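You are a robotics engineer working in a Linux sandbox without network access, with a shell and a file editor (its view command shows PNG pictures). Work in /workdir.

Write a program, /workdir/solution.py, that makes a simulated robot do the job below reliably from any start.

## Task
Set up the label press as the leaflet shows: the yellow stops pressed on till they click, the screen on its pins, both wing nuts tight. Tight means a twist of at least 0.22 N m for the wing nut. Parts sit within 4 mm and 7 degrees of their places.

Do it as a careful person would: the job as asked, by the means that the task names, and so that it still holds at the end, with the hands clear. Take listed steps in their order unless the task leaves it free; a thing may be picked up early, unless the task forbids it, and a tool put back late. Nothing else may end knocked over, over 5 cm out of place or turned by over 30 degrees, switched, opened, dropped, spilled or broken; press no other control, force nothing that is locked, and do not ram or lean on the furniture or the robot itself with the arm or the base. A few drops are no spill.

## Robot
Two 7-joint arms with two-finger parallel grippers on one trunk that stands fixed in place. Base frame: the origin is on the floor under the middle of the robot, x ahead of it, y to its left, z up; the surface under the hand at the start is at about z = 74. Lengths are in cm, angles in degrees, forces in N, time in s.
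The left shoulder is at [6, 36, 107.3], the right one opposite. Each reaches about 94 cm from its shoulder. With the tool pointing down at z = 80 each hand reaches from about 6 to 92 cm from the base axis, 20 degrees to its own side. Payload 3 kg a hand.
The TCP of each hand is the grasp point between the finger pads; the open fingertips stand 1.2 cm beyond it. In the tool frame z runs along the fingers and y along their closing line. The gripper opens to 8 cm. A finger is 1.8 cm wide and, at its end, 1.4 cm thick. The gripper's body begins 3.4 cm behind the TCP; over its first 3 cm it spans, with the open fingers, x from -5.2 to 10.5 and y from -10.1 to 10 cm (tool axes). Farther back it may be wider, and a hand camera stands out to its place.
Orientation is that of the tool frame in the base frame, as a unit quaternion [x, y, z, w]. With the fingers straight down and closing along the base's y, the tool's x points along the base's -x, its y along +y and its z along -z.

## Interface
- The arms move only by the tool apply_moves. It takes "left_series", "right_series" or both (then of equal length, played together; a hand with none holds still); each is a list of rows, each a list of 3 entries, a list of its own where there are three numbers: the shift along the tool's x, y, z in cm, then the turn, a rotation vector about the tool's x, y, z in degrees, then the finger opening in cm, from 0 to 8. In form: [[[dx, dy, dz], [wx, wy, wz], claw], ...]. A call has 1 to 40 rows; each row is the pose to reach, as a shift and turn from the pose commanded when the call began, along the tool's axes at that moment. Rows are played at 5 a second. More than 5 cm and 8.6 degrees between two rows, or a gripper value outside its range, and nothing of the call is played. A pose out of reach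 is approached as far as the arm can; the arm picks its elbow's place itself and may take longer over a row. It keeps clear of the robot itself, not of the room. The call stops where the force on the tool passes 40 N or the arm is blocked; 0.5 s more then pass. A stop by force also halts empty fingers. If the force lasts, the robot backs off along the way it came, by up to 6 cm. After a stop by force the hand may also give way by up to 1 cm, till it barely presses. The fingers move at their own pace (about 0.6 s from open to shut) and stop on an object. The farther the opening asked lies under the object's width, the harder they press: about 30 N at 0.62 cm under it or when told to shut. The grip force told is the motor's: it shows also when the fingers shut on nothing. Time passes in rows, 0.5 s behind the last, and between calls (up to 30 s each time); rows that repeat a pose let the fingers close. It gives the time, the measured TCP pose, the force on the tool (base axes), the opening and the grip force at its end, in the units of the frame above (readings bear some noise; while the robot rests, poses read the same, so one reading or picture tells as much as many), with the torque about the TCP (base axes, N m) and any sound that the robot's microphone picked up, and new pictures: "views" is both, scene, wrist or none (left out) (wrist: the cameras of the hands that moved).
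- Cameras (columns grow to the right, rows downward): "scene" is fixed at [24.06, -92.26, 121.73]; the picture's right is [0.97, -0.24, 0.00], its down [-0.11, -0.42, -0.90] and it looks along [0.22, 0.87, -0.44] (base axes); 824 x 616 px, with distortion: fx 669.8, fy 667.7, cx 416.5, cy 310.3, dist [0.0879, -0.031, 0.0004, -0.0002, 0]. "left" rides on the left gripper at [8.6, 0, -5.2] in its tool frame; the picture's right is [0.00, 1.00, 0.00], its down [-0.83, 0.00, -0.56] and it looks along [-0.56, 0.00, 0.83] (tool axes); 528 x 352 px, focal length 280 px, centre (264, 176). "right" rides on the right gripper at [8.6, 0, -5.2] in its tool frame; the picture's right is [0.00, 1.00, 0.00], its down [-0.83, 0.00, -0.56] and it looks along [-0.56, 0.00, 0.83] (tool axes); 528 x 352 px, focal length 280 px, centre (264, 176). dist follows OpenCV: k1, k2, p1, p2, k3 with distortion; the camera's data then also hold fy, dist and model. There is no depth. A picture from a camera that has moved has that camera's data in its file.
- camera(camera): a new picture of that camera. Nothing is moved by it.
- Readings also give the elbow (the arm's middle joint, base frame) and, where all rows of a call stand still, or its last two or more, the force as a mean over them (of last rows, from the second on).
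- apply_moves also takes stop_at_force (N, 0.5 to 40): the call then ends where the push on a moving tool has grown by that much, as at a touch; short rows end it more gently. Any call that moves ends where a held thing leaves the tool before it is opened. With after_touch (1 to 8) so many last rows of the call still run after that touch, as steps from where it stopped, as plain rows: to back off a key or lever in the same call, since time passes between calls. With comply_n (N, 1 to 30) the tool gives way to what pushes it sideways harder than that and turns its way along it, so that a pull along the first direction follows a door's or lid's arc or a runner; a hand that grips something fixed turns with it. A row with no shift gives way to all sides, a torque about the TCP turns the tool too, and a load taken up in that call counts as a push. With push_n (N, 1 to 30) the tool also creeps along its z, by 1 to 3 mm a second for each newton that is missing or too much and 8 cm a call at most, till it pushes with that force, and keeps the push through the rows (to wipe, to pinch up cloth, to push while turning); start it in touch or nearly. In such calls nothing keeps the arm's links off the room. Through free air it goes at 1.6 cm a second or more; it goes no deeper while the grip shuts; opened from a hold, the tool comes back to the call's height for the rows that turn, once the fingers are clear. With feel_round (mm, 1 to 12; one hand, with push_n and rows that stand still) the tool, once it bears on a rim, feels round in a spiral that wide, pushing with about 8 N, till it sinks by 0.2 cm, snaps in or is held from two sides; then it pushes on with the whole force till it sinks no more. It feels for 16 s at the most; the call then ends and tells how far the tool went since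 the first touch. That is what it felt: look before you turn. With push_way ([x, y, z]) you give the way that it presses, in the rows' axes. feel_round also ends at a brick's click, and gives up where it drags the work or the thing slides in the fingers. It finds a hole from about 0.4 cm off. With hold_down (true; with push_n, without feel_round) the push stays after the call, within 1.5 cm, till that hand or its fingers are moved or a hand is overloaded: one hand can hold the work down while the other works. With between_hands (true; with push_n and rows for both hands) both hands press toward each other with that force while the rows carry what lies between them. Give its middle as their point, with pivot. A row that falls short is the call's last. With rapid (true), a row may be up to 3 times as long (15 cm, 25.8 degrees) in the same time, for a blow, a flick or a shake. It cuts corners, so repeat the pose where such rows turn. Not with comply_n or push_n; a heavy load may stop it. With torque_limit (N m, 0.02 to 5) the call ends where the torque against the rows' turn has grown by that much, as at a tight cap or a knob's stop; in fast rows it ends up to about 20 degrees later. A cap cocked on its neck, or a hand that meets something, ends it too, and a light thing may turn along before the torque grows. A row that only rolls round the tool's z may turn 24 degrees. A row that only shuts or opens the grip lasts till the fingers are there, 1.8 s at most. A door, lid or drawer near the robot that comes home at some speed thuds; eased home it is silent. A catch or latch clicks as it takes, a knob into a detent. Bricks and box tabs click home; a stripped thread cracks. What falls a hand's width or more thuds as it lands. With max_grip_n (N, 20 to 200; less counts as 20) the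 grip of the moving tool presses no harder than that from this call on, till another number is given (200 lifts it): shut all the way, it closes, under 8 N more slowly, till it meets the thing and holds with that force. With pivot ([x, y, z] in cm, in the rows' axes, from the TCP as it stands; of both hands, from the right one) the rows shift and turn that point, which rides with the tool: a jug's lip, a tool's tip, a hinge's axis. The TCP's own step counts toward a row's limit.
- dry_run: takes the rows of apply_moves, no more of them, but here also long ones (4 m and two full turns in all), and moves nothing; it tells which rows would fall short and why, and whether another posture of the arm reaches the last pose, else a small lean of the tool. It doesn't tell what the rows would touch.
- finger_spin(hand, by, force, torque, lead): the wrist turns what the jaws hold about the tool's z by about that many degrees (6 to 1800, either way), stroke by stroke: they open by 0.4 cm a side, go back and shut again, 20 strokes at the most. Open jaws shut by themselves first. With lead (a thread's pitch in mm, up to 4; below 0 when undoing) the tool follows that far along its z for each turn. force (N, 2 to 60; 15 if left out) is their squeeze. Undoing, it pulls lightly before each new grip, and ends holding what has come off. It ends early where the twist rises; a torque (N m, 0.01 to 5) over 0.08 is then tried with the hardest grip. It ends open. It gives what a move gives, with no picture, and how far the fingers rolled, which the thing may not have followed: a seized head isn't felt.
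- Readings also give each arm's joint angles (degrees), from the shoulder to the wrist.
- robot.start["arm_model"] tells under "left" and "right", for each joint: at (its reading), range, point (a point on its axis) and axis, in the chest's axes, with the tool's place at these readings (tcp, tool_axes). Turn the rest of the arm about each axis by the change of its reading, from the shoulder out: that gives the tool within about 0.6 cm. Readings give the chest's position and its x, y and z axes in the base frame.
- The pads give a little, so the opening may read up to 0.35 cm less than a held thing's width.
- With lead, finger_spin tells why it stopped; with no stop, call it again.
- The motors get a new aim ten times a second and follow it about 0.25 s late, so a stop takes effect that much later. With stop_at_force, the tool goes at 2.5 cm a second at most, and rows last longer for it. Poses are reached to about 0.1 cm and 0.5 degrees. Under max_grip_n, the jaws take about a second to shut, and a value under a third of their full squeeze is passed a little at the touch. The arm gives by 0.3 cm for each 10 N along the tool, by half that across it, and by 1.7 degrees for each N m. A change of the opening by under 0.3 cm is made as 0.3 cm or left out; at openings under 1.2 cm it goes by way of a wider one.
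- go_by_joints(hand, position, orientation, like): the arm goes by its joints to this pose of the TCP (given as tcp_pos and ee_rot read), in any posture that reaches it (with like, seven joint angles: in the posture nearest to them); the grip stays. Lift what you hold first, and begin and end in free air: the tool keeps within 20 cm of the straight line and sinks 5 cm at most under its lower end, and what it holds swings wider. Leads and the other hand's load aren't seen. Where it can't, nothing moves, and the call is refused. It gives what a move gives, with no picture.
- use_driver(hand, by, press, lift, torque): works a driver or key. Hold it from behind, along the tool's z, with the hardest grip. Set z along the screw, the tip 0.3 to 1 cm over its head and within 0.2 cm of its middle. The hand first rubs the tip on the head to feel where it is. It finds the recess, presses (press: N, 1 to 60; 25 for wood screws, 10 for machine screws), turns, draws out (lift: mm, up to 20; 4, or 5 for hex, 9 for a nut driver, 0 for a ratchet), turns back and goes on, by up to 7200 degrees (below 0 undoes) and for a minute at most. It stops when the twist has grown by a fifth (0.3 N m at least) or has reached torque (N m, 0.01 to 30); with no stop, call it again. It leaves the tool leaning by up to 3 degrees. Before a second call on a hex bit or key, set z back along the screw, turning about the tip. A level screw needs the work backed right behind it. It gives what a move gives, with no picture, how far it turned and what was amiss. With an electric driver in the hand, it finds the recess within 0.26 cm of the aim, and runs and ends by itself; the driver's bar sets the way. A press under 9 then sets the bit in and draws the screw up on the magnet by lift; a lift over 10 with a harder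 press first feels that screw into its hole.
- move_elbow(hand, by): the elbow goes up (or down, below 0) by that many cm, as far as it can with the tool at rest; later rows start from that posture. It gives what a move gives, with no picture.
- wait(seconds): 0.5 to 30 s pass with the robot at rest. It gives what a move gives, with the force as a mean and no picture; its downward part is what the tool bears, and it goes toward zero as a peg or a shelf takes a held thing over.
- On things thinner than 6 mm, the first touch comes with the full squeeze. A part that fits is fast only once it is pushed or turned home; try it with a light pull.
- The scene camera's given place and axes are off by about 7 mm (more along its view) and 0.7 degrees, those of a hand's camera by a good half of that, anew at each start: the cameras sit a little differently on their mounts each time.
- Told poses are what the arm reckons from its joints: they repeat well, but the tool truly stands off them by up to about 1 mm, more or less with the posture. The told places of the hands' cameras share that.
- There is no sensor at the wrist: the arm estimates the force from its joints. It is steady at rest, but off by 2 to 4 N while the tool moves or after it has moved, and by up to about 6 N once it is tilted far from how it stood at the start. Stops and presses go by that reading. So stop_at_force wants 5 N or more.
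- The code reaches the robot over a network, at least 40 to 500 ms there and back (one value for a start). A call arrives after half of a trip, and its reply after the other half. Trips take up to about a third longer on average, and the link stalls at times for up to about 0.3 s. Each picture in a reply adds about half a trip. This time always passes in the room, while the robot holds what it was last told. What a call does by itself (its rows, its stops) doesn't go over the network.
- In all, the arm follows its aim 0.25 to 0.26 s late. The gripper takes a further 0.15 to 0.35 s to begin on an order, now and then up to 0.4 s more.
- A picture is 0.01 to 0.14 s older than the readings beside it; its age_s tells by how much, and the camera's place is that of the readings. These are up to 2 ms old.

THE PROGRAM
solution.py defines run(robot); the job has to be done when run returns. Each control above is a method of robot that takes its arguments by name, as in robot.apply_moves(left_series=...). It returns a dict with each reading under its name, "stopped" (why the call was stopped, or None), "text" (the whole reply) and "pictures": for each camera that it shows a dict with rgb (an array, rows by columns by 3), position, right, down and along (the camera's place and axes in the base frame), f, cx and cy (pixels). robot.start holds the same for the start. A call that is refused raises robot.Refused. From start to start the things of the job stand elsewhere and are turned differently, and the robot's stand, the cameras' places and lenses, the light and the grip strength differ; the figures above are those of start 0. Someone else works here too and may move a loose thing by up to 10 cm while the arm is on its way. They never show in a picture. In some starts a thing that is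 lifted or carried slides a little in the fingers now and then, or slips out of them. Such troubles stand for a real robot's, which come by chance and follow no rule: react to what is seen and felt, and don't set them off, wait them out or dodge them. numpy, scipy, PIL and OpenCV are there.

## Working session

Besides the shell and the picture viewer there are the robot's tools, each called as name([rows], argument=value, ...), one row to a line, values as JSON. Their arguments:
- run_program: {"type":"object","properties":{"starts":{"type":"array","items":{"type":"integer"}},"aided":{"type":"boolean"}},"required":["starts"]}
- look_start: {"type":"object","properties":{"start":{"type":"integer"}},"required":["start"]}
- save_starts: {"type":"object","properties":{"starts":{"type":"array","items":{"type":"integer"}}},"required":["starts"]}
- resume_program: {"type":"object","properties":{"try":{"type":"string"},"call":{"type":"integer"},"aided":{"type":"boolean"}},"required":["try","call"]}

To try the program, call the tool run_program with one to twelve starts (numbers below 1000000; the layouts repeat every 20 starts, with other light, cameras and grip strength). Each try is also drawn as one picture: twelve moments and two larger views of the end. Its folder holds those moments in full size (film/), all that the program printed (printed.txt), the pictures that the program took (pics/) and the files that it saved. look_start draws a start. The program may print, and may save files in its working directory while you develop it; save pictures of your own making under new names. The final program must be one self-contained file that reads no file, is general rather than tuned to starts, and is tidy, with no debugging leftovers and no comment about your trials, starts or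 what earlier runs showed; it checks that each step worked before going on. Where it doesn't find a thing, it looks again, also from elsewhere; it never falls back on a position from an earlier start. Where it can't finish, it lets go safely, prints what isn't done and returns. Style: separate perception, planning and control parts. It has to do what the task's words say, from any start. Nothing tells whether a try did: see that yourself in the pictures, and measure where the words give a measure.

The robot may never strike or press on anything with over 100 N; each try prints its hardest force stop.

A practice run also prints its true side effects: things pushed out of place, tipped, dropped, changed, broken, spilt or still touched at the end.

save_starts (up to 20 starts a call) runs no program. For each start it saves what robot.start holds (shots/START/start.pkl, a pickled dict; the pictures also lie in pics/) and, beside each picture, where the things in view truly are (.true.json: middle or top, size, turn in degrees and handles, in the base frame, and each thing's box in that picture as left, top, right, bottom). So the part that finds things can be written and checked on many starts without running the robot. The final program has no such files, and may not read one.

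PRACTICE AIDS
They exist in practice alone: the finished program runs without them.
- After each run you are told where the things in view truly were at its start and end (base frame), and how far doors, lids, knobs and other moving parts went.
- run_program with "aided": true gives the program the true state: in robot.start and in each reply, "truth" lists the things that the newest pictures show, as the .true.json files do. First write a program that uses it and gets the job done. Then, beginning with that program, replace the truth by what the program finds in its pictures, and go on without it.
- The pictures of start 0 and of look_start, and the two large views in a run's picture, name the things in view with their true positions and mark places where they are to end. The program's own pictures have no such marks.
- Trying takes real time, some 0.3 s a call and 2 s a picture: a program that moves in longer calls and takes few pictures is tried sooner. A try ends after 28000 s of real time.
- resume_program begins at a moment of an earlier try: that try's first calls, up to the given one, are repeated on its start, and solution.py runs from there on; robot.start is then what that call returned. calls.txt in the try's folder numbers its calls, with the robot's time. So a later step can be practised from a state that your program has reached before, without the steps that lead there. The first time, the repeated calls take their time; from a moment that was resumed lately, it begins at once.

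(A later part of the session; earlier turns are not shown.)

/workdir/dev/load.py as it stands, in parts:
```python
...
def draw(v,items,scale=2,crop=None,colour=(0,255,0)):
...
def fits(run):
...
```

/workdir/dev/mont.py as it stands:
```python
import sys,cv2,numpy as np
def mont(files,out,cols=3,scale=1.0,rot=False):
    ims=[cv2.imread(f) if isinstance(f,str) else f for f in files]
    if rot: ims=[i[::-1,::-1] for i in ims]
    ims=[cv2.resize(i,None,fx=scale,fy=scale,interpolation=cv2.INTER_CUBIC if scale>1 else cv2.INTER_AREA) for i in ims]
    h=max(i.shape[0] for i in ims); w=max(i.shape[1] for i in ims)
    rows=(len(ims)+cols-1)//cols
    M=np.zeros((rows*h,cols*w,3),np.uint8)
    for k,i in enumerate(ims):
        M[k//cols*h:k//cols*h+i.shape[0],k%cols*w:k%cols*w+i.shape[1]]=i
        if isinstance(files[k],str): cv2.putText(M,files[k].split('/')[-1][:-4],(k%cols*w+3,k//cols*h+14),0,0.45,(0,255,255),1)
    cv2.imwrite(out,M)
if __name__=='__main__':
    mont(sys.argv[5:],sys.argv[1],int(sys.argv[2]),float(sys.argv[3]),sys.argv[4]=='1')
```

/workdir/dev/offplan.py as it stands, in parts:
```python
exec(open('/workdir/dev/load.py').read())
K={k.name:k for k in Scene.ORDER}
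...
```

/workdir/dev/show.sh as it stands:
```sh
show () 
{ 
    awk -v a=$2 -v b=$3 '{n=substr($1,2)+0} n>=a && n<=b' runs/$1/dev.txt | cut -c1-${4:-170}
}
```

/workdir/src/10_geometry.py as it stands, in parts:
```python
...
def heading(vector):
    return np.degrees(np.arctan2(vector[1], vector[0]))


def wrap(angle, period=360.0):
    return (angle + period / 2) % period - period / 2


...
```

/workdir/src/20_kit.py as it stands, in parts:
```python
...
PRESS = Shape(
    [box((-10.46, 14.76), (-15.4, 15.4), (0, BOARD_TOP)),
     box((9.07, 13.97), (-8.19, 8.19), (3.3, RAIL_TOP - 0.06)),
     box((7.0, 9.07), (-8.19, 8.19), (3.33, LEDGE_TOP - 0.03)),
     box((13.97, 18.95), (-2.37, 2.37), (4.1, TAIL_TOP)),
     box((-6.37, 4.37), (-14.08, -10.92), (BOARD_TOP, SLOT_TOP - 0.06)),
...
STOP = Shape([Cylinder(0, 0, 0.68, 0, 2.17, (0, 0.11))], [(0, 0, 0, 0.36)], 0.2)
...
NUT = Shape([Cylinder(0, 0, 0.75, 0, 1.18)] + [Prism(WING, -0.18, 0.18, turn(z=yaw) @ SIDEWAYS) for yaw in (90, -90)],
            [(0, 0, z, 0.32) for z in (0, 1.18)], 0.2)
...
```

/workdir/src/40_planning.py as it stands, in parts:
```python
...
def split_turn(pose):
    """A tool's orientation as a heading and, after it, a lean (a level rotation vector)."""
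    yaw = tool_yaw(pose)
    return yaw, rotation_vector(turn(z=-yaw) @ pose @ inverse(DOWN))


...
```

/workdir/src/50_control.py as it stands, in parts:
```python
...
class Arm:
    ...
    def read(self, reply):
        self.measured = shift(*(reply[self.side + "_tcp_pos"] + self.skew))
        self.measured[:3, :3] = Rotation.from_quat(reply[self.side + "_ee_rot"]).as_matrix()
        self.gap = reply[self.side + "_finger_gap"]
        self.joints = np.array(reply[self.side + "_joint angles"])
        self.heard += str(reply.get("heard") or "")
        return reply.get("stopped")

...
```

```bash
cd /workdir && cat > /tmp/m1.py <<'E'
exec(open('/workdir/dev/load.py').read())
F=fits('024_start26')
ims=[]
for i,f in enumerate(F):
    if f['name']=='PRESS' and f['n']<180:
        g=[x for x in F[:i] if x['name']=='STOP' and len(x['views'])==2][-1]
        for v in g['views']:
            ims.append(draw(v,[(STOP,g['pose'])],3,330))
        for v in f['views']:
            im=draw(v,v.load+[(PRESS,f['pose'])],3,330); cv2.putText(im,f"{f['n']} {f['name']} q{f['q']:.2f}",(3,14),0,0.5,(0,255,255),1); ims.append(im)
        print(f['n'],f['pose'][:3,3]-f['start'][:3,3],f['q'])
mont(ims,'/tmp/a.png',4)
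E
python3 /tmp/m1.py
```

```text
90 [ 0.002 -0.009 -0.009] 0.8569691401977476
156 [0.007 0.013 0.012] 0.8956654174930473
```

View /tmp/a.png

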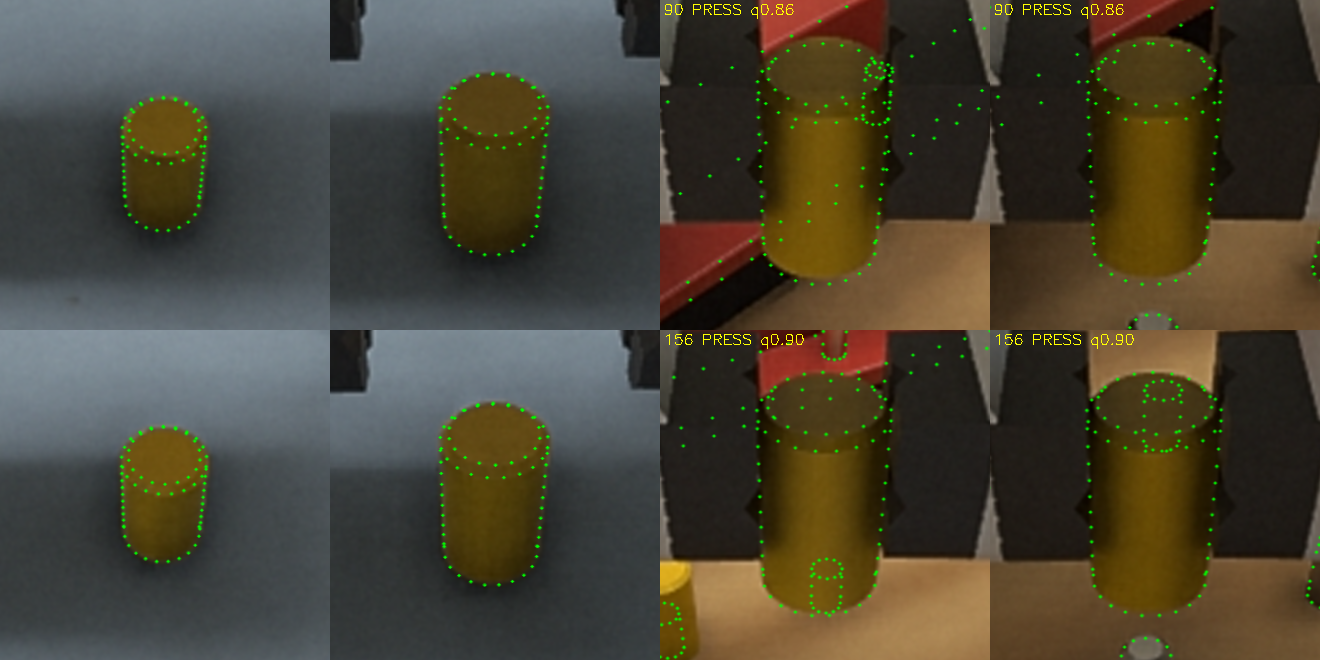

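```bash
cd /workdir && . dev/show.sh; show 024_start22 335 440 150 | grep -v "elbow\|in hand off"; cat > /tmp/m1.py <<'E'
exec(open('/workdir/dev/load.py').read())
F=fits('024_start22')
ims=[]
for i,f in enumerate(F):
    if f['name']=='NUT' and len(f['views'])==2 and 340<f['n']<700:
        v=f['views'][1]; T=f['pose']
        im=draw(v,[(NUT,T)],3,300); cv2.putText(im,f"{f['n']} q{f['q']:.2f} p{split_turn(v.tool)[1][1]:.0f} roll{wrap(heading(T[2]),180):.0f}",(3,14),0,0.5,(0,255,255),1); ims.append(im)
mont(ims[:20],'/tmp/a.png',5)
E
python3 /tmp/m1.py
```

```text
[335] confirm True  [(0.78, array([0.03, 0.06]))]
[335] == checkpoint step 10
[335] next_transfer wing nut  right [ 39.4 -54.6  75.3] yaw -135 pitch 0 c7 -> [ 53.8 -62.9  75.3] yaw -120 pitch 0 c3 
[337] recheck wing nut q 0.72 cert 0.0 [ 39.58 -54.68  74.75] [39.6, -54.6, 74.7]
[341] lower 8.0 short 0.30 miss [-0.02 -0.03] F [-0.9 -1.4  1.6]
[343] set_opening 0.0 gap 1.38 grip 29.1
[347] lower 8.0 short 0.15 miss [-0.   -0.07] F [-2.9  0.4  4.4]
[350] next_transfer wing nut  right [ 54.7 -63.5  75.6] yaw -30 pitch 52 c3 -> [ 51.3 -37.5  75.9] yaw 30 pitch -33 c3 
[352] recheck wing nut q 0.66 cert 0.0 [ 53.93 -63.42  74.75] [53.9, -63.3, 74.7]
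[356] lower 8.0 short 0.41 miss [0.03 0.06] F [ 0.7 -1.3 -0.4]
[358] set_opening 0.0 gap 1.07 grip 29.1
[361] take SETBACK the wing nut is not where it was
[365] look_near wing nut [ 53.89 -63.42  74.64] True [array([ 46.31, -58.1 ,  74.75]), array([ 52.18, -63.15,  74.75])]
[365] next_transfer wing nut  right [ 46.3 -57.9  75.3] yaw 86 pitch 0 c0 -> [ 42.1 -61.3  75.3] yaw -60 pitch 0 c0 
[367] recheck wing nut q 0.57 cert 0.0 [ 46.33 -58.03  74.75] [46.3, -57.9, 74.7]
[371] lower 8.0 short 0.43 miss [ 0.02 -0.01] F [-2.4 -1.4 -0.5]
[373]   ! apply_moves stopped in row 1 (right hand): the force on the tool passed its limit at 40 N (the readings are from after the stop); the comman
[373] set_opening 0.0 gap 5.41 grip 0.5
[376] take SETBACK the wing nut is not where it was
[380] look_near wing nut [ 46.33 -57.9   74.64] True [array([ 52.18, -63.15,  74.75]), array([ 46.37, -58.14,  74.75])]
[380] next_transfer wing nut  right [ 52.3 -63.9  75.6] yaw -80 pitch 52 c3 -> [ 51.3 -37.5  75.9] yaw 30 pitch -33 c3 
[383] recheck wing nut q 0.71 cert 0.0 [ 52.17 -63.24  74.75] [52.2, -63.1, 74.7]
[386] lower 8.0 short 0.25 miss [-0.05  0.02] F [-0.4  0.7 -1. ]
[388] set_opening 0.0 gap 1.04 grip 29.0
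[391] take SETBACK the wing nut is not where it was
[395] look_near wing nut [ 52.17 -63.23  74.79] True [array([ 46.37, -58.14,  74.75]), array([ 50.79, -62.49,  74.75])]
[395] next_transfer wing nut  right [ 46.4 -57.9  75.3] yaw -91 pitch 0 c0 -> [ 41.8 -61.2  75.3] yaw 30 pitch 0 c0 
[397] recheck wing nut q 0.63 cert 0.0 [ 46.37 -58.06  74.75] [46.4, -58.0, 74.7]
[401] lower 8.0 short 0.40 miss [ 0.03 -0.02] F [-0.5  0.   0.4]
[403] set_opening 0.0 gap 3.8 grip 29.1
[407] lower 8.0 short 0.05 miss [0.03 0.01] F [-1.2 -0.3 -0.4]
[410] next_transfer wing nut  right [ 41.4 -61.4  75.6] yaw 29 pitch -32 c3 -> [ 42.5 -61.8  75.9] yaw -60 pitch 53 c3 
[413] recheck wing nut q 0.66 cert 0.0 [ 42.07 -61.09  74.75] [42.1, -61.0, 74.7]
[417] lower 8.0 short 0.32 miss [-0.06  0.02] F [-3.9 -0.5 -1. ]
[419]   ! apply_moves stopped in row 1 (right hand): the force on the tool passed its limit at 40 N (the readings are from after the stop); the comman
[419] set_opening 0.0 gap 0.0 grip 22.2
[422] take SETBACK the wing nut is not where it was
[426] look_near wing nut [ 42.13 -61.05  74.7 ] True [array([ 50.79, -62.49,  74.75]), array([ 44.15, -57.  ,  75.05])]
[426] next_transfer wing nut  right [ 50.5 -63.2  75.6] yaw -110 pitch 52 c3 -> [ 51.3 -63.5  75.9] yaw 30 pitch -33 c3 
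[429] recheck wing nut q 0.65 cert 0.0 [ 50.79 -62.5   74.75] [50.8, -62.4, 74.7]
[433] lower 8.0 short 0.42 miss [-0.05 -0.04] F [-1.2 -0.7  0.5]
[435] set_opening 0.0 gap 0.0 grip 19.6
[438] take SETBACK the wing nut is not where it was
```

View /tmp/a.png

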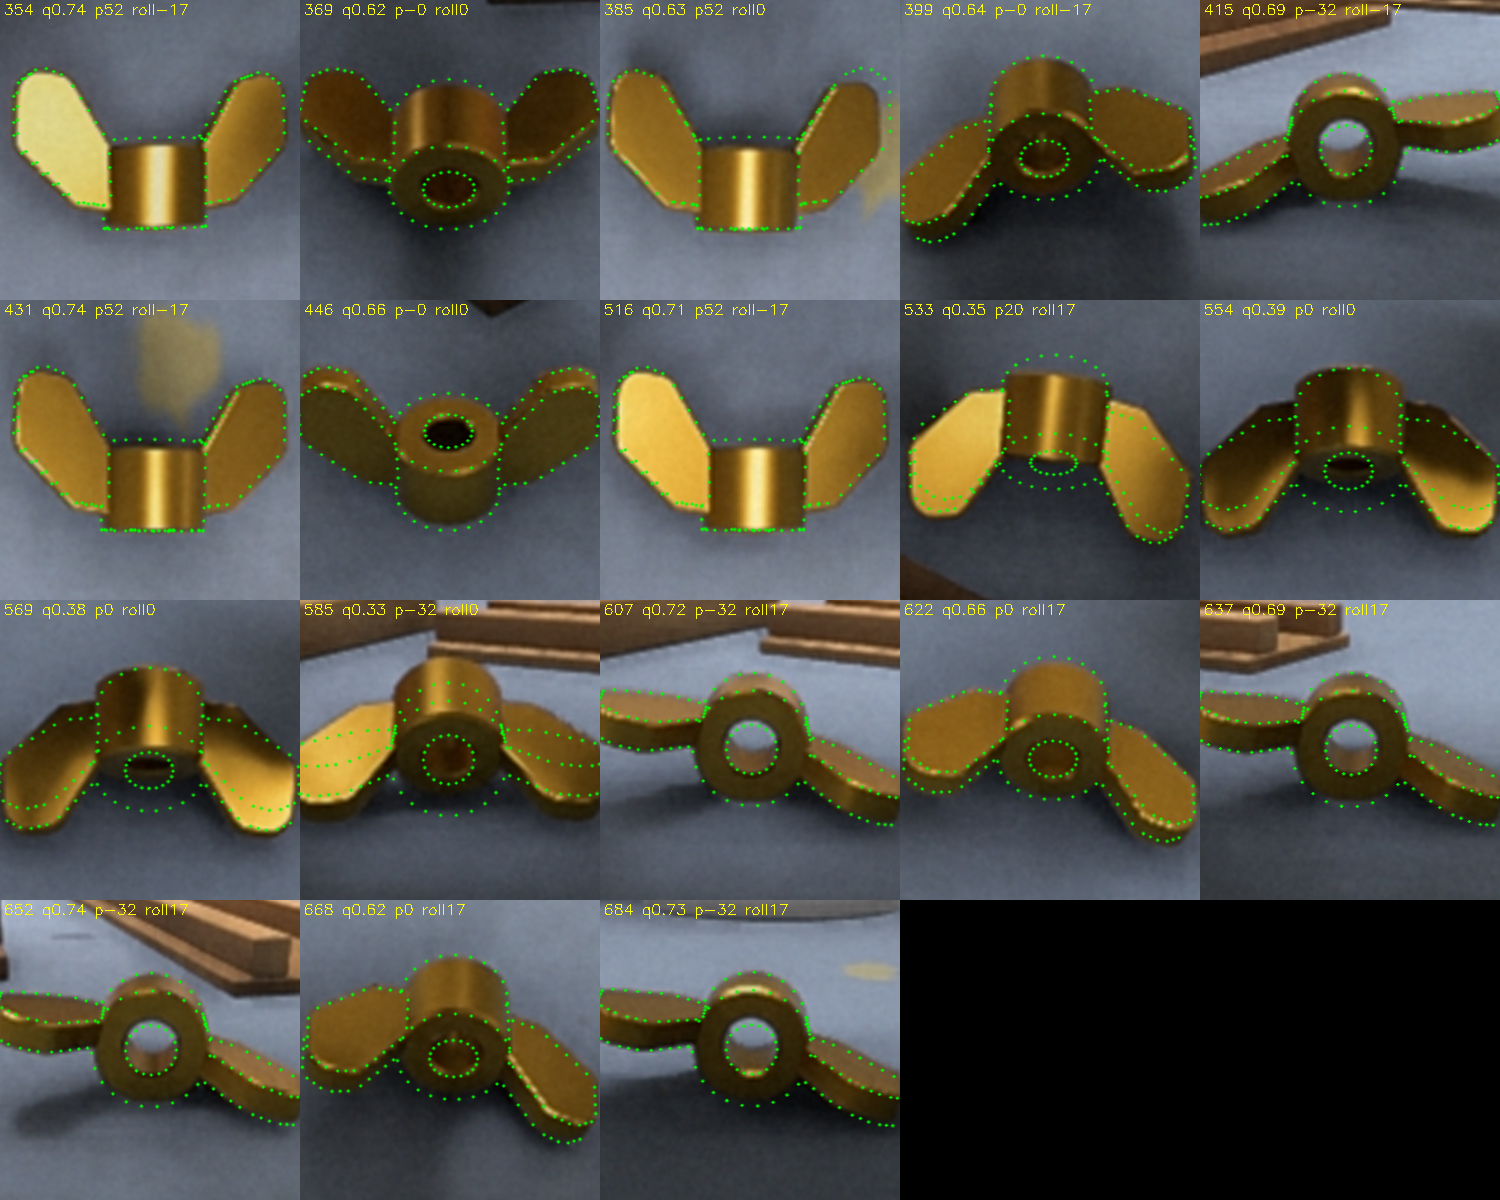

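```bash
cd /workdir; wc -l src/*.py; cat src/00_head.py src/10_geometry.py src/22_kinds.py src/24_seats.py
```

```text
   16 src/00_head.py
  184 src/10_geometry.py
   82 src/20_kit.py
  176 src/22_kinds.py
   23 src/24_seats.py
  196 src/30_perception.py
   98 src/32_detection.py
   92 src/33_things.py
   40 src/34_calibration.py
  119 src/35_scene.py
   24 src/36_in_hand.py
  103 src/40_planning.py
  274 src/42_planner.py
   36 src/44_routes.py
  132 src/50_control.py
  148 src/52_job.py
  289 src/54_fitter.py
   18 src/58_run.py
 2050 total
"""Sets up the label press as its leaflet shows.

Lengths are in cm, angles in degrees, forces in N. Poses are 4 x 4 matrices.
The file has five parts: geometry, the kit's dimensions, perception, planning and control.
"""
import itertools
from contextlib import contextmanager, suppress
from dataclasses import dataclass, field
from functools import cached_property, lru_cache

import cv2
import numpy as np
from scipy import ndimage
from scipy.optimize import least_squares
from scipy.spatial.transform import Rotation


# ======================================================================================
# Geometry
# ======================================================================================

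AHEAD, ACROSS, UP = np.eye(3)


def shift(x=0.0, y=0.0, z=0.0):
    pose = np.eye(4)
    pose[:3, 3] = x, y, z
    return pose


def turn(x=0.0, y=0.0, z=0.0):
    """The pose that turns by this rotation vector."""
    pose = np.eye(4)
    pose[:3, :3] = cv2.Rodrigues(np.radians([float(x), float(y), float(z)]))[0]
    return pose


def flat_pose(x, y, z, yaw=0.0):
    return shift(x, y, z) @ turn(z=yaw)


def inverse(pose):
    result = np.eye(4)
    result[:3, :3] = pose[:3, :3].T
    result[:3, 3] = -pose[:3, :3].T @ pose[:3, 3]
    return result


def carry(pose, points):
    return np.asarray(points, float) @ pose[:3, :3].T + pose[:3, 3]


def rotation_vector(pose):
    return Rotation.from_matrix(pose[:3, :3]).as_rotvec(degrees=True)


def heading(vector):
    return np.degrees(np.arctan2(vector[1], vector[0]))


def wrap(angle, period=360.0):
    return (angle + period / 2) % period - period / 2


def unit(vector):
    return vector / np.linalg.norm(vector, axis=-1, keepdims=True)


def circle(radius, count):
    angles = np.linspace(0, 2 * np.pi, count, endpoint=False)
    return radius * np.c_[np.cos(angles), np.sin(angles)]


def spread(start, end, spacing):
    """Even steps from start to end, none longer than the spacing."""
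    return np.linspace(start, end, max(1, int(np.ceil(np.linalg.norm(np.subtract(end, start)) / spacing))) + 1)


def line_samples(start, end, spacing):
    """Points along a line, clear of its ends, with their directions."""
    count = int(np.clip(np.linalg.norm(end - start) / spacing + 0.37, 3, 24))
    steps = (np.arange(count)[:, None] + 0.75) / (count + 0.5)
    return np.c_[start + steps * (end - start), np.tile(unit(end - start), (count, 1))]


def ring_samples(x, y, z, radius, spacing):
    """Points round a level circle, with their directions."""
    way = circle(1.0, int(np.clip(2 * np.pi * radius / spacing + 0.37, 12, 48)))
    level = np.zeros(len(way))
    return np.c_[way * radius + (x, y), level + z, -way[:, 1], way[:, 0], level]


class Prism:
    """A convex, anticlockwise polygon drawn out along the z axis of its own frame."""

    def __init__(self, polygon, low, high, frame=np.eye(4)):
        self.polygon, self.low, self.high, self.frame = np.array(polygon, float), low, high, frame
        sides = unit(np.roll(self.polygon, -1, axis=0) - self.polygon)
        outward = np.c_[sides[:, 1], -sides[:, 0]]
        normals = np.vstack([np.c_[outward, np.zeros(len(sides))], UP, -UP])
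        offsets = np.r_[(outward * self.polygon).sum(1), high, -low]
        self.normals = normals @ frame[:3, :3].T
        self.offsets = offsets + self.normals @ frame[:3, 3]
        self.corners = carry(frame, [(x, y, z) for z in (low, high) for x, y in self.polygon])

    def distance(self, points):
        """Signed distance, never more than the true one."""
        return (points @ self.normals.T - self.offsets).max(-1)

    def hides(self, points, eye):
        """Which points lie behind or inside the prism for this eye."""
        depth = points @ self.normals.T - self.offsets + 0.015
        rate = (eye - points) @ self.normals.T
        crossing = -depth / np.where(np.abs(rate) < 1e-9, 1e-9, rate)
        enters = np.where(rate < 0, crossing, 0).max(1)
        leaves = np.where(rate >= 0, crossing, 1).min(1)
        return np.maximum(enters, 0) < leaves

    def outline(self, eye, spacing):
        count = len(self.polygon)
        bottom, top = self.corners[:count], self.corners[count:]
        pairs = [*zip(bottom, np.roll(bottom, -1, axis=0)), *zip(top, np.roll(top, -1, axis=0))]
        if count == 4:
            pairs += zip(bottom, top)
        return np.vstack([line_samples(a, b, spacing) for a, b in pairs])

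    def skin(self, spacing):
        """Points all over the surface."""
        ring = np.vstack([spread(a, b, spacing)[:-1] for a, b in zip(self.polygon, np.roll(self.polygon, -1, axis=0))])
        grid = np.array(list(itertools.product(*map(spread, ring.min(0), ring.max(0), [spacing] * 2))))
        sides = carry(self.frame, [(x, y, z) for z in spread(self.low, self.high, spacing) for x, y in ring])
        ends = carry(self.frame, [(x, y, z) for z in (self.low, self.high) for x, y in grid])
        return np.vstack([sides, ends[self.distance(ends) < 1e-6]])


class Cylinder(Prism):
    """Upright, with its lower and upper rims bevelled."""

    def __init__(self, x, y, radius, low, high, bevels=(0.0, 0.0)):
        super().__init__(circle(radius, 16) + (x, y), low, high)
        self.centre, self.radius = np.array([x, y]), radius
        self.wall = low + bevels[0], high - bevels[1]
        self.rings = [(z, radius) for z in self.wall]
        sides, offsets = self.normals[:16], self.offsets[:16]
        for bevel, end, way in zip(bevels, (low, high), (-1, 1)):
            if bevel:
                self.rings.append((end, radius - bevel))
                self.normals = np.vstack([self.normals, (sides + way * UP) / np.sqrt(2)])
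                self.offsets = np.r_[self.offsets, (offsets + way * end - bevel) / np.sqrt(2)]

    def outline(self, eye, spacing):
        parts = [ring_samples(*self.centre, z, radius, spacing) for z, radius in self.rings]
        away = eye[:2] - self.centre
        aside = np.arccos(min(1.0, self.radius / (np.linalg.norm(away) + 1e-9)))
        for angle in np.arctan2(away[1], away[0]) + np.array([aside, -aside]):
            foot = self.centre + self.radius * np.array([np.cos(angle), np.sin(angle)])
            parts.append(line_samples(np.r_[foot, self.wall[0]], np.r_[foot, self.wall[1]], spacing))
        return np.vstack(parts)


def rectangle(xs, ys):
    (x0, x1), (y0, y1) = sorted(xs), sorted(ys)
    return np.array([(x0, y0), (x1, y0), (x1, y1), (x0, y1)], float)


def box(xs, ys, zs):
    return Prism(rectangle(xs, ys), *zs)


class Shape:
    """Solids, and the rims (x, y, z, radius) of their holes."""

    def __init__(self, solids, rims=(), spacing=0.3):
        self.solids, self.rims, self.spacing = list(solids), list(rims), spacing
        self.corners = np.vstack([solid.corners for solid in self.solids])
        self.middle = (self.corners.min(0) + self.corners.max(0)) / 2
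        self.radius = np.linalg.norm(self.corners - self.middle, axis=1).max()

    def outline(self, eye):
        """Points on the edges, each with its direction."""
        return np.vstack([solid.outline(eye, self.spacing) for solid in self.solids]
                         + [ring_samples(*rim, self.spacing / 2) for rim in self.rims])

    def hides(self, points, eye):
        rays = points - eye
        nearest = np.clip(rays @ (self.middle - eye) / (rays ** 2).sum(1), 0, 1)[:, None] * rays + eye
        hidden = np.linalg.norm(nearest - self.middle, axis=1) < self.radius
        if hidden.any():
            hidden[hidden] = np.any([solid.hides(points[hidden], eye) for solid in self.solids], axis=0)
        return hidden

    def distance(self, points):
        return np.min([solid.distance(points) for solid in self.solids], axis=0)

    def skin(self, spacing):
        return np.vstack([solid.skin(spacing) for solid in self.solids])

    def bottom(self, pose):
        return carry(pose, self.corners)[:, 2].min()



# ---- How each kind of thing looks, rests and can be held ----

@dataclass
class Patch:
    """A level face of one colour, at some height over the thing's support. A halo round it lacks that colour."""
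    colour: str
    height: float
    polygon: np.ndarray
    halo: float = 0.0


@dataclass
class Stance:
    """A way of resting: the thing's pose over a spot on its support, its look from above, and the span of headings to try."""
    pose: np.ndarray
    patches: list
    span: float
    steady: bool = True


@dataclass
class Grip:
    """The tool's pose in the thing's frame, and the width between the fingers."""
    pose: np.ndarray
    width: float
    cost: float = 0.0
    rough: bool = False


@dataclass(eq=False)
class Kind:
    """Twins are the turns about its axis that leave a thing the same. Only its holes tell it from its reverse.

    Rock is how far it can roll to either side where it lies.
    """
    name: str
    shape: Shape
    colour: str
    stances: list
    twins: int = 1
    grips: list = field(default_factory=list)
    count: int = 1
    supports: tuple = (0.0,)
    reverse: np.ndarray = None
    rock: float = 0.0

    def __post_init__(self):
        self.turns = np.array([turn(z=360 * step / self.twins) for step in range(self.twins)])
        outline, grips = self.shape.outline(np.zeros(3))[:, :3], []
        for grip in self.grips:
            known = any(np.abs(self.turns @ other.pose - grip.pose).max((1, 2)).min() < 1e-3 for other in grips)
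            if not known and HAND.distance(carry(inverse(grip.pose), outline)).min() > 0.3:
                grips.append(grip)
        self.grips = grips

    def spin(self, pose):
        """How far the heading of a thing at this pose may be mistaken; 0 if it has none."""
        return 0.0 if self.twins > 2 and abs(pose[2, 2]) > 0.9 else min(12.0, 30 / self.shape.radius)

    def rolls(self, pose):
        """The poses to which a thing at this one may roll, the level one first."""
        roll = wrap(heading(pose[2]), 180)
        if not self.rock or abs(pose[2, 2]) > 0.2 or abs(roll) > 1.5 * self.rock:
            return [pose]
        return [pose @ turn(z=roll + angle) for angle in (0, self.rock, -self.rock)]


def slab(length, width):
    return rectangle((-length / 2, length / 2), (-width / 2, width / 2))


def upright(patches, span, steady=True):
    return Stance(np.eye(4), patches, span, steady)


def tipped(shape, rotation, patches, span):
    corners = carry(rotation, shape.corners)
    middle = (corners.min(0) + corners.max(0)) / 2
    return Stance(shift(-middle[0], -middle[1], -corners[:, 2].min()) @ rotation, patches, span)


def grip_along(point, width, axis, back, cost):
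    """The fingers close along the axis at this point; the hand lies toward back."""
    pose = shift(*point)
    pose[:3, :3] = np.c_[np.cross(axis, -back), axis, -back]
    return Grip(pose, width, cost)


def straight(points, width, axis=ACROSS, back=UP, cost=0.0):
    return [grip_along(point, width, side * axis, back, cost) for point in points for side in (1, -1)]


def leaning(grips):
    """These grips, and each with the hand leaning either way for places that are hard to reach."""
    tip = shift(z=FINGERTIP)
    return grips + [Grip(grip.pose @ shift(z=-0.3) @ tip @ turn(y=angle) @ inverse(tip), grip.width, grip.cost + 8)
                    for grip in grips for angle in (20, -20)]


def slanted(shape, point, width, axis, ups):
    """Grips that serve two stances, a quarter turn apart, with the hand leaning either way."""
    grips = []
    for (first, second), (angle, heights) in itertools.product(itertools.permutations(ups), [(52, (1.58, 1.8)), (58, (1.8, 1.62))]):
        lifts = [max(0, height - ((point - shape.corners) @ up).max()) * up for up, height in zip((first, second), heights)]
        back = np.cos(np.radians(angle)) * first + np.sin(np.radians(angle)) * second
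        side = np.sign(np.cross(axis, -back) @ first)
        grips.append(grip_along(point + sum(lifts), width, side * axis, back, 3.0))
    return grips


def barrel_grips(shape, width, length, height, ends):
    """Grips on a thing that stands on one of its ends or lies on its side."""
    middle, lying = shape.middle, max(0, FINGERTIP + 0.12 - np.abs(shape.corners[:, 0]).max())
    grips = leaning(straight([(lying, 0, height)], width, back=AHEAD) + straight([(lying, 0, length / 2)], length, UP, AHEAD, 3))
    grips += straight([(lying, 0, height + 0.7 * end) for end in ends], width, back=AHEAD, cost=6)
    grips += straight([(lying, aside, length / 2) for aside in (0.45, -0.45)], length, UP, AHEAD, 8)
    for end in ends:
        grips += leaning(straight([middle + 0.85 * end * UP], width, back=end * UP))
        grips += straight([middle + 1.5 * end * UP], width, back=end * UP, cost=5)
        grips += slanted(shape, np.array([0, 0, height]), width, ACROSS, [AHEAD, end * UP])
    return grips


LYING, UPSIDE_DOWN = turn(y=90), turn(y=180)
NUT_OUTLINE = np.array([(-1.05, 0.75), (-0.7, 1.15), (0.1, 1.95), (0.9, 1.9), (1.0, 1.3), (0.1, 0.7)])
NUT_OUTLINE = np.vstack([NUT_OUTLINE, NUT_OUTLINE[::-1] * (1, -1)])
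STOP_END = [Patch("yellow", height, circle(0.62, 16), 0.9) for height in (0.3, 2.0)]
SCREEN_FRAME = np.vstack([slab(18, 15), slab(18, 15)[:1], slab(14, 11)[:1], slab(14, 11)[::-1]])

STOPS = Kind("yellow stop", STOP, "yellow",
             [upright(STOP_END, 0), tipped(STOP, LYING, [Patch("yellow", 0.75, slab(2.15, 1.25), 0.9)], 180),
              tipped(STOP, UPSIDE_DOWN, STOP_END, 0)],
             24, barrel_grips(STOP, 1.35, 2.17, 1.08, (1, -1)), 3, reverse=shift(z=2.17) @ UPSIDE_DOWN)
PLATENS = Kind("platen", PLATEN, "pale", [upright([Patch("pale", 2, slab(9, 5.8), 2), Patch("other", 0, slab(9, 5.8), 2)], 180)],
               2, leaning(straight([(0, 0, 1.9)], 5.8) + straight([(2.5, 0, 1.9), (-2.5, 0, 1.9)], 5.8, cost=6)))
RESTS = Kind("rubber rest", REST, "dark",
             [upright([Patch("dark", height, circle(1.08, 16), 1.2) for height in (0.1, 2.27)], 0),
              tipped(REST, LYING, [Patch("dark", 1.2, slab(2.3, 2.1), 1.2)], 180)],
             24, barrel_grips(REST, 2.18, 2.27, 1.13, (1,)), 2)
SCREENS = Kind("screen", SCREEN, "other", [upright([Patch("green", 0, slab(12, 9), 2), Patch("wood", 2, SCREEN_FRAME, 2)], 180)],
               1, straight([(0, 6.5, 1.9), (0, -6.5, 1.9)], 2.0) + straight([(-8, 0, 1.9), (8, 0, 1.9)], 2.0, AHEAD, cost=12),
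               reverse=turn(z=180))
BARS = Kind("clamp bar", BAR, "pale", [upright([Patch("pale", 0.6, slab(4.8, 14), 2)], 180)],
            2, [grip for aside in (0, 2.5, -2.5, 5, -5) for grip in straight([(0, aside, FINGERTIP + 0.12)], 4.8, AHEAD, cost=2 * abs(aside))],
            supports=(TRAY_TOP, 0.0))
WASHERS = Kind("washer", WASHER, "pale", [upright([Patch("pale", 0.22, circle(1.08, 16), 0.9)], 0)],
               4, straight([(0, 0, FINGERTIP + 0.04)], 2.18), 2, supports=(TRAY_TOP, 0.0))
NUTS = Kind("wing nut", NUT, "brass",
            [upright([Patch("brass", 1.3, slab(0.9, 3.8), 0.9)], 180), tipped(NUT, LYING, [Patch("brass", 0.85, NUT_OUTLINE, 0.8)], 360)],
            2, barrel_grips(NUT, 3.95, 1.5, 1.3, (1,)), 2, rock=17.0)
WEIGHTS = Kind("counterweight", WEIGHT, "dark", [upright([Patch("dark", height, circle(2.2, 24), 1.5) for height in (0.1, 1.2)], 0)],
               24, leaning(straight([(0, 0, FINGERTIP + 0.2)], 4.4)), 2)
POTS = Kind("ink pot", POT, "other", [upright([Patch("red", 5.65, circle(2.6, 24), 1.5), Patch("other", 0, circle(2.4, 24))], 0)],
            24, leaning(straight([(0, 0, 5.4)], 5.2)))
SQUEEGEES = Kind(
    "squeegee", SQUEEGEE, "other",
    [upright([Patch("wood", 5.9, slab(9, 1.7), 2), Patch("wood", 3, slab(9, 1.7), 2)], 180, steady=False),
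     tipped(SQUEEGEE, SIDEWAYS, [Patch("wood", 1.7, rectangle((-4.5, 4.5), (-3, 0.6)), 1.5),
                                 Patch("green", 1.2, rectangle((-4.5, 4.5), (0.7, 3)), 1.5)], 360),
     tipped(SQUEEGEE, LYING, [Patch("wood", 9, rectangle((-0.6, 3), (-0.9, 0.9)), 1.5),
                              Patch("green", 9, rectangle((-3, -0.7), (-0.35, 0.35)), 1.0)], 360)],
    2, leaning(straight([(0, 0, 5.4)], 1.8)) + straight([(x, 0.45, 3.02) for x in (0, 2.5, -2.5)], 6.05, UP, ACROSS)
    + straight([(3.5, 0, 4.2)], 1.8, ACROSS, AHEAD)
    + slanted(SQUEEGEE, np.array([2.6, 0, 4.3]), 1.8, ACROSS, [UP, AHEAD])
    + [grip for side in (1, -1) for grip in slanted(SQUEEGEE, np.array([2.2, 0, 3.02]), 6.05, UP, [side * ACROSS, AHEAD])])

PRESSES = Kind("press", PRESS, "other", [upright([Patch("red", RAIL_TOP, rectangle((8.5, 14), (-8.2, 8.2))),
                                                  Patch("wood", BOARD_TOP, rectangle((-10.4, 6), (-15.4, 15.4)), 2)], 120)])
LEAFLETS = Kind("leaflet", LEAFLET, "other", [upright([Patch("other", 0, rectangle((0, 2), (-21, 21))),
                                                       Patch("table", 0, rectangle((-2, 0), (-21, 21)))]
                                                      + [Patch("other", 0, rectangle((0, 1.5), (15 * side, 21 * side)), 3)
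                                                         for side in (1, -1)], 90)])
TRAYS = Kind("tray", TRAY, "other", [upright([Patch("other", 0.8, slab(26, 4.6), 1.5)], 180)])
BLOCKS = Kind("slotted block", BLOCK, "wood", [upright([Patch("wood", 0.3, slab(10.8, 5.6), 1.5), Patch("wood", 3, slab(10.8, 3.2))], 180)])


# ---- Where the parts go, in the leaflet's order ----

@dataclass
class Seat:
    """A part's pose on the press. Over the last stretch of its way down it is guided by a pin or a wall."""
    kind: Kind
    pose: np.ndarray
    guided: float


BAR_TOP = RAIL_TOP + 0.6
WASHER_TOP = BAR_TOP + 0.22
SEATS = (
    [Seat(STOPS, shift(*pin, BOARD_TOP), PIN_TOP - BOARD_TOP) for pin in STOP_PINS]
    + [Seat(PLATENS, shift(0.02, -0.02, BOARD_TOP), STOP.corners[:, 2].max())]
    + [Seat(RESTS, shift(*pin, BOARD_TOP), PIN_TOP - BOARD_TOP) for pin in REST_PINS]
    + [Seat(SCREENS, shift(-0.05, 0, LEDGE_TOP), RAIL_TOP - LEDGE_TOP), Seat(BARS, shift(STUDS[0][0], 0, RAIL_TOP), STUD_TOP - RAIL_TOP)]
    + [Seat(WASHERS, shift(*stud, BAR_TOP), STUD_TOP - BAR_TOP) for stud in STUDS]
    + [Seat(NUTS, shift(*stud, WASHER_TOP), STUD_TOP - WASHER_TOP) for stud in STUDS]
    + [Seat(WEIGHTS, shift(*POST, height), POST_TOP - height) for height in (TAIL_TOP, TAIL_TOP + 1.2)]
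    + [Seat(POTS, shift(*RING, BOARD_TOP), RING_TOP - BOARD_TOP), Seat(SQUEEGEES, shift(*SLOT, BOARD_TOP), SLOT_TOP - BOARD_TOP)])
```

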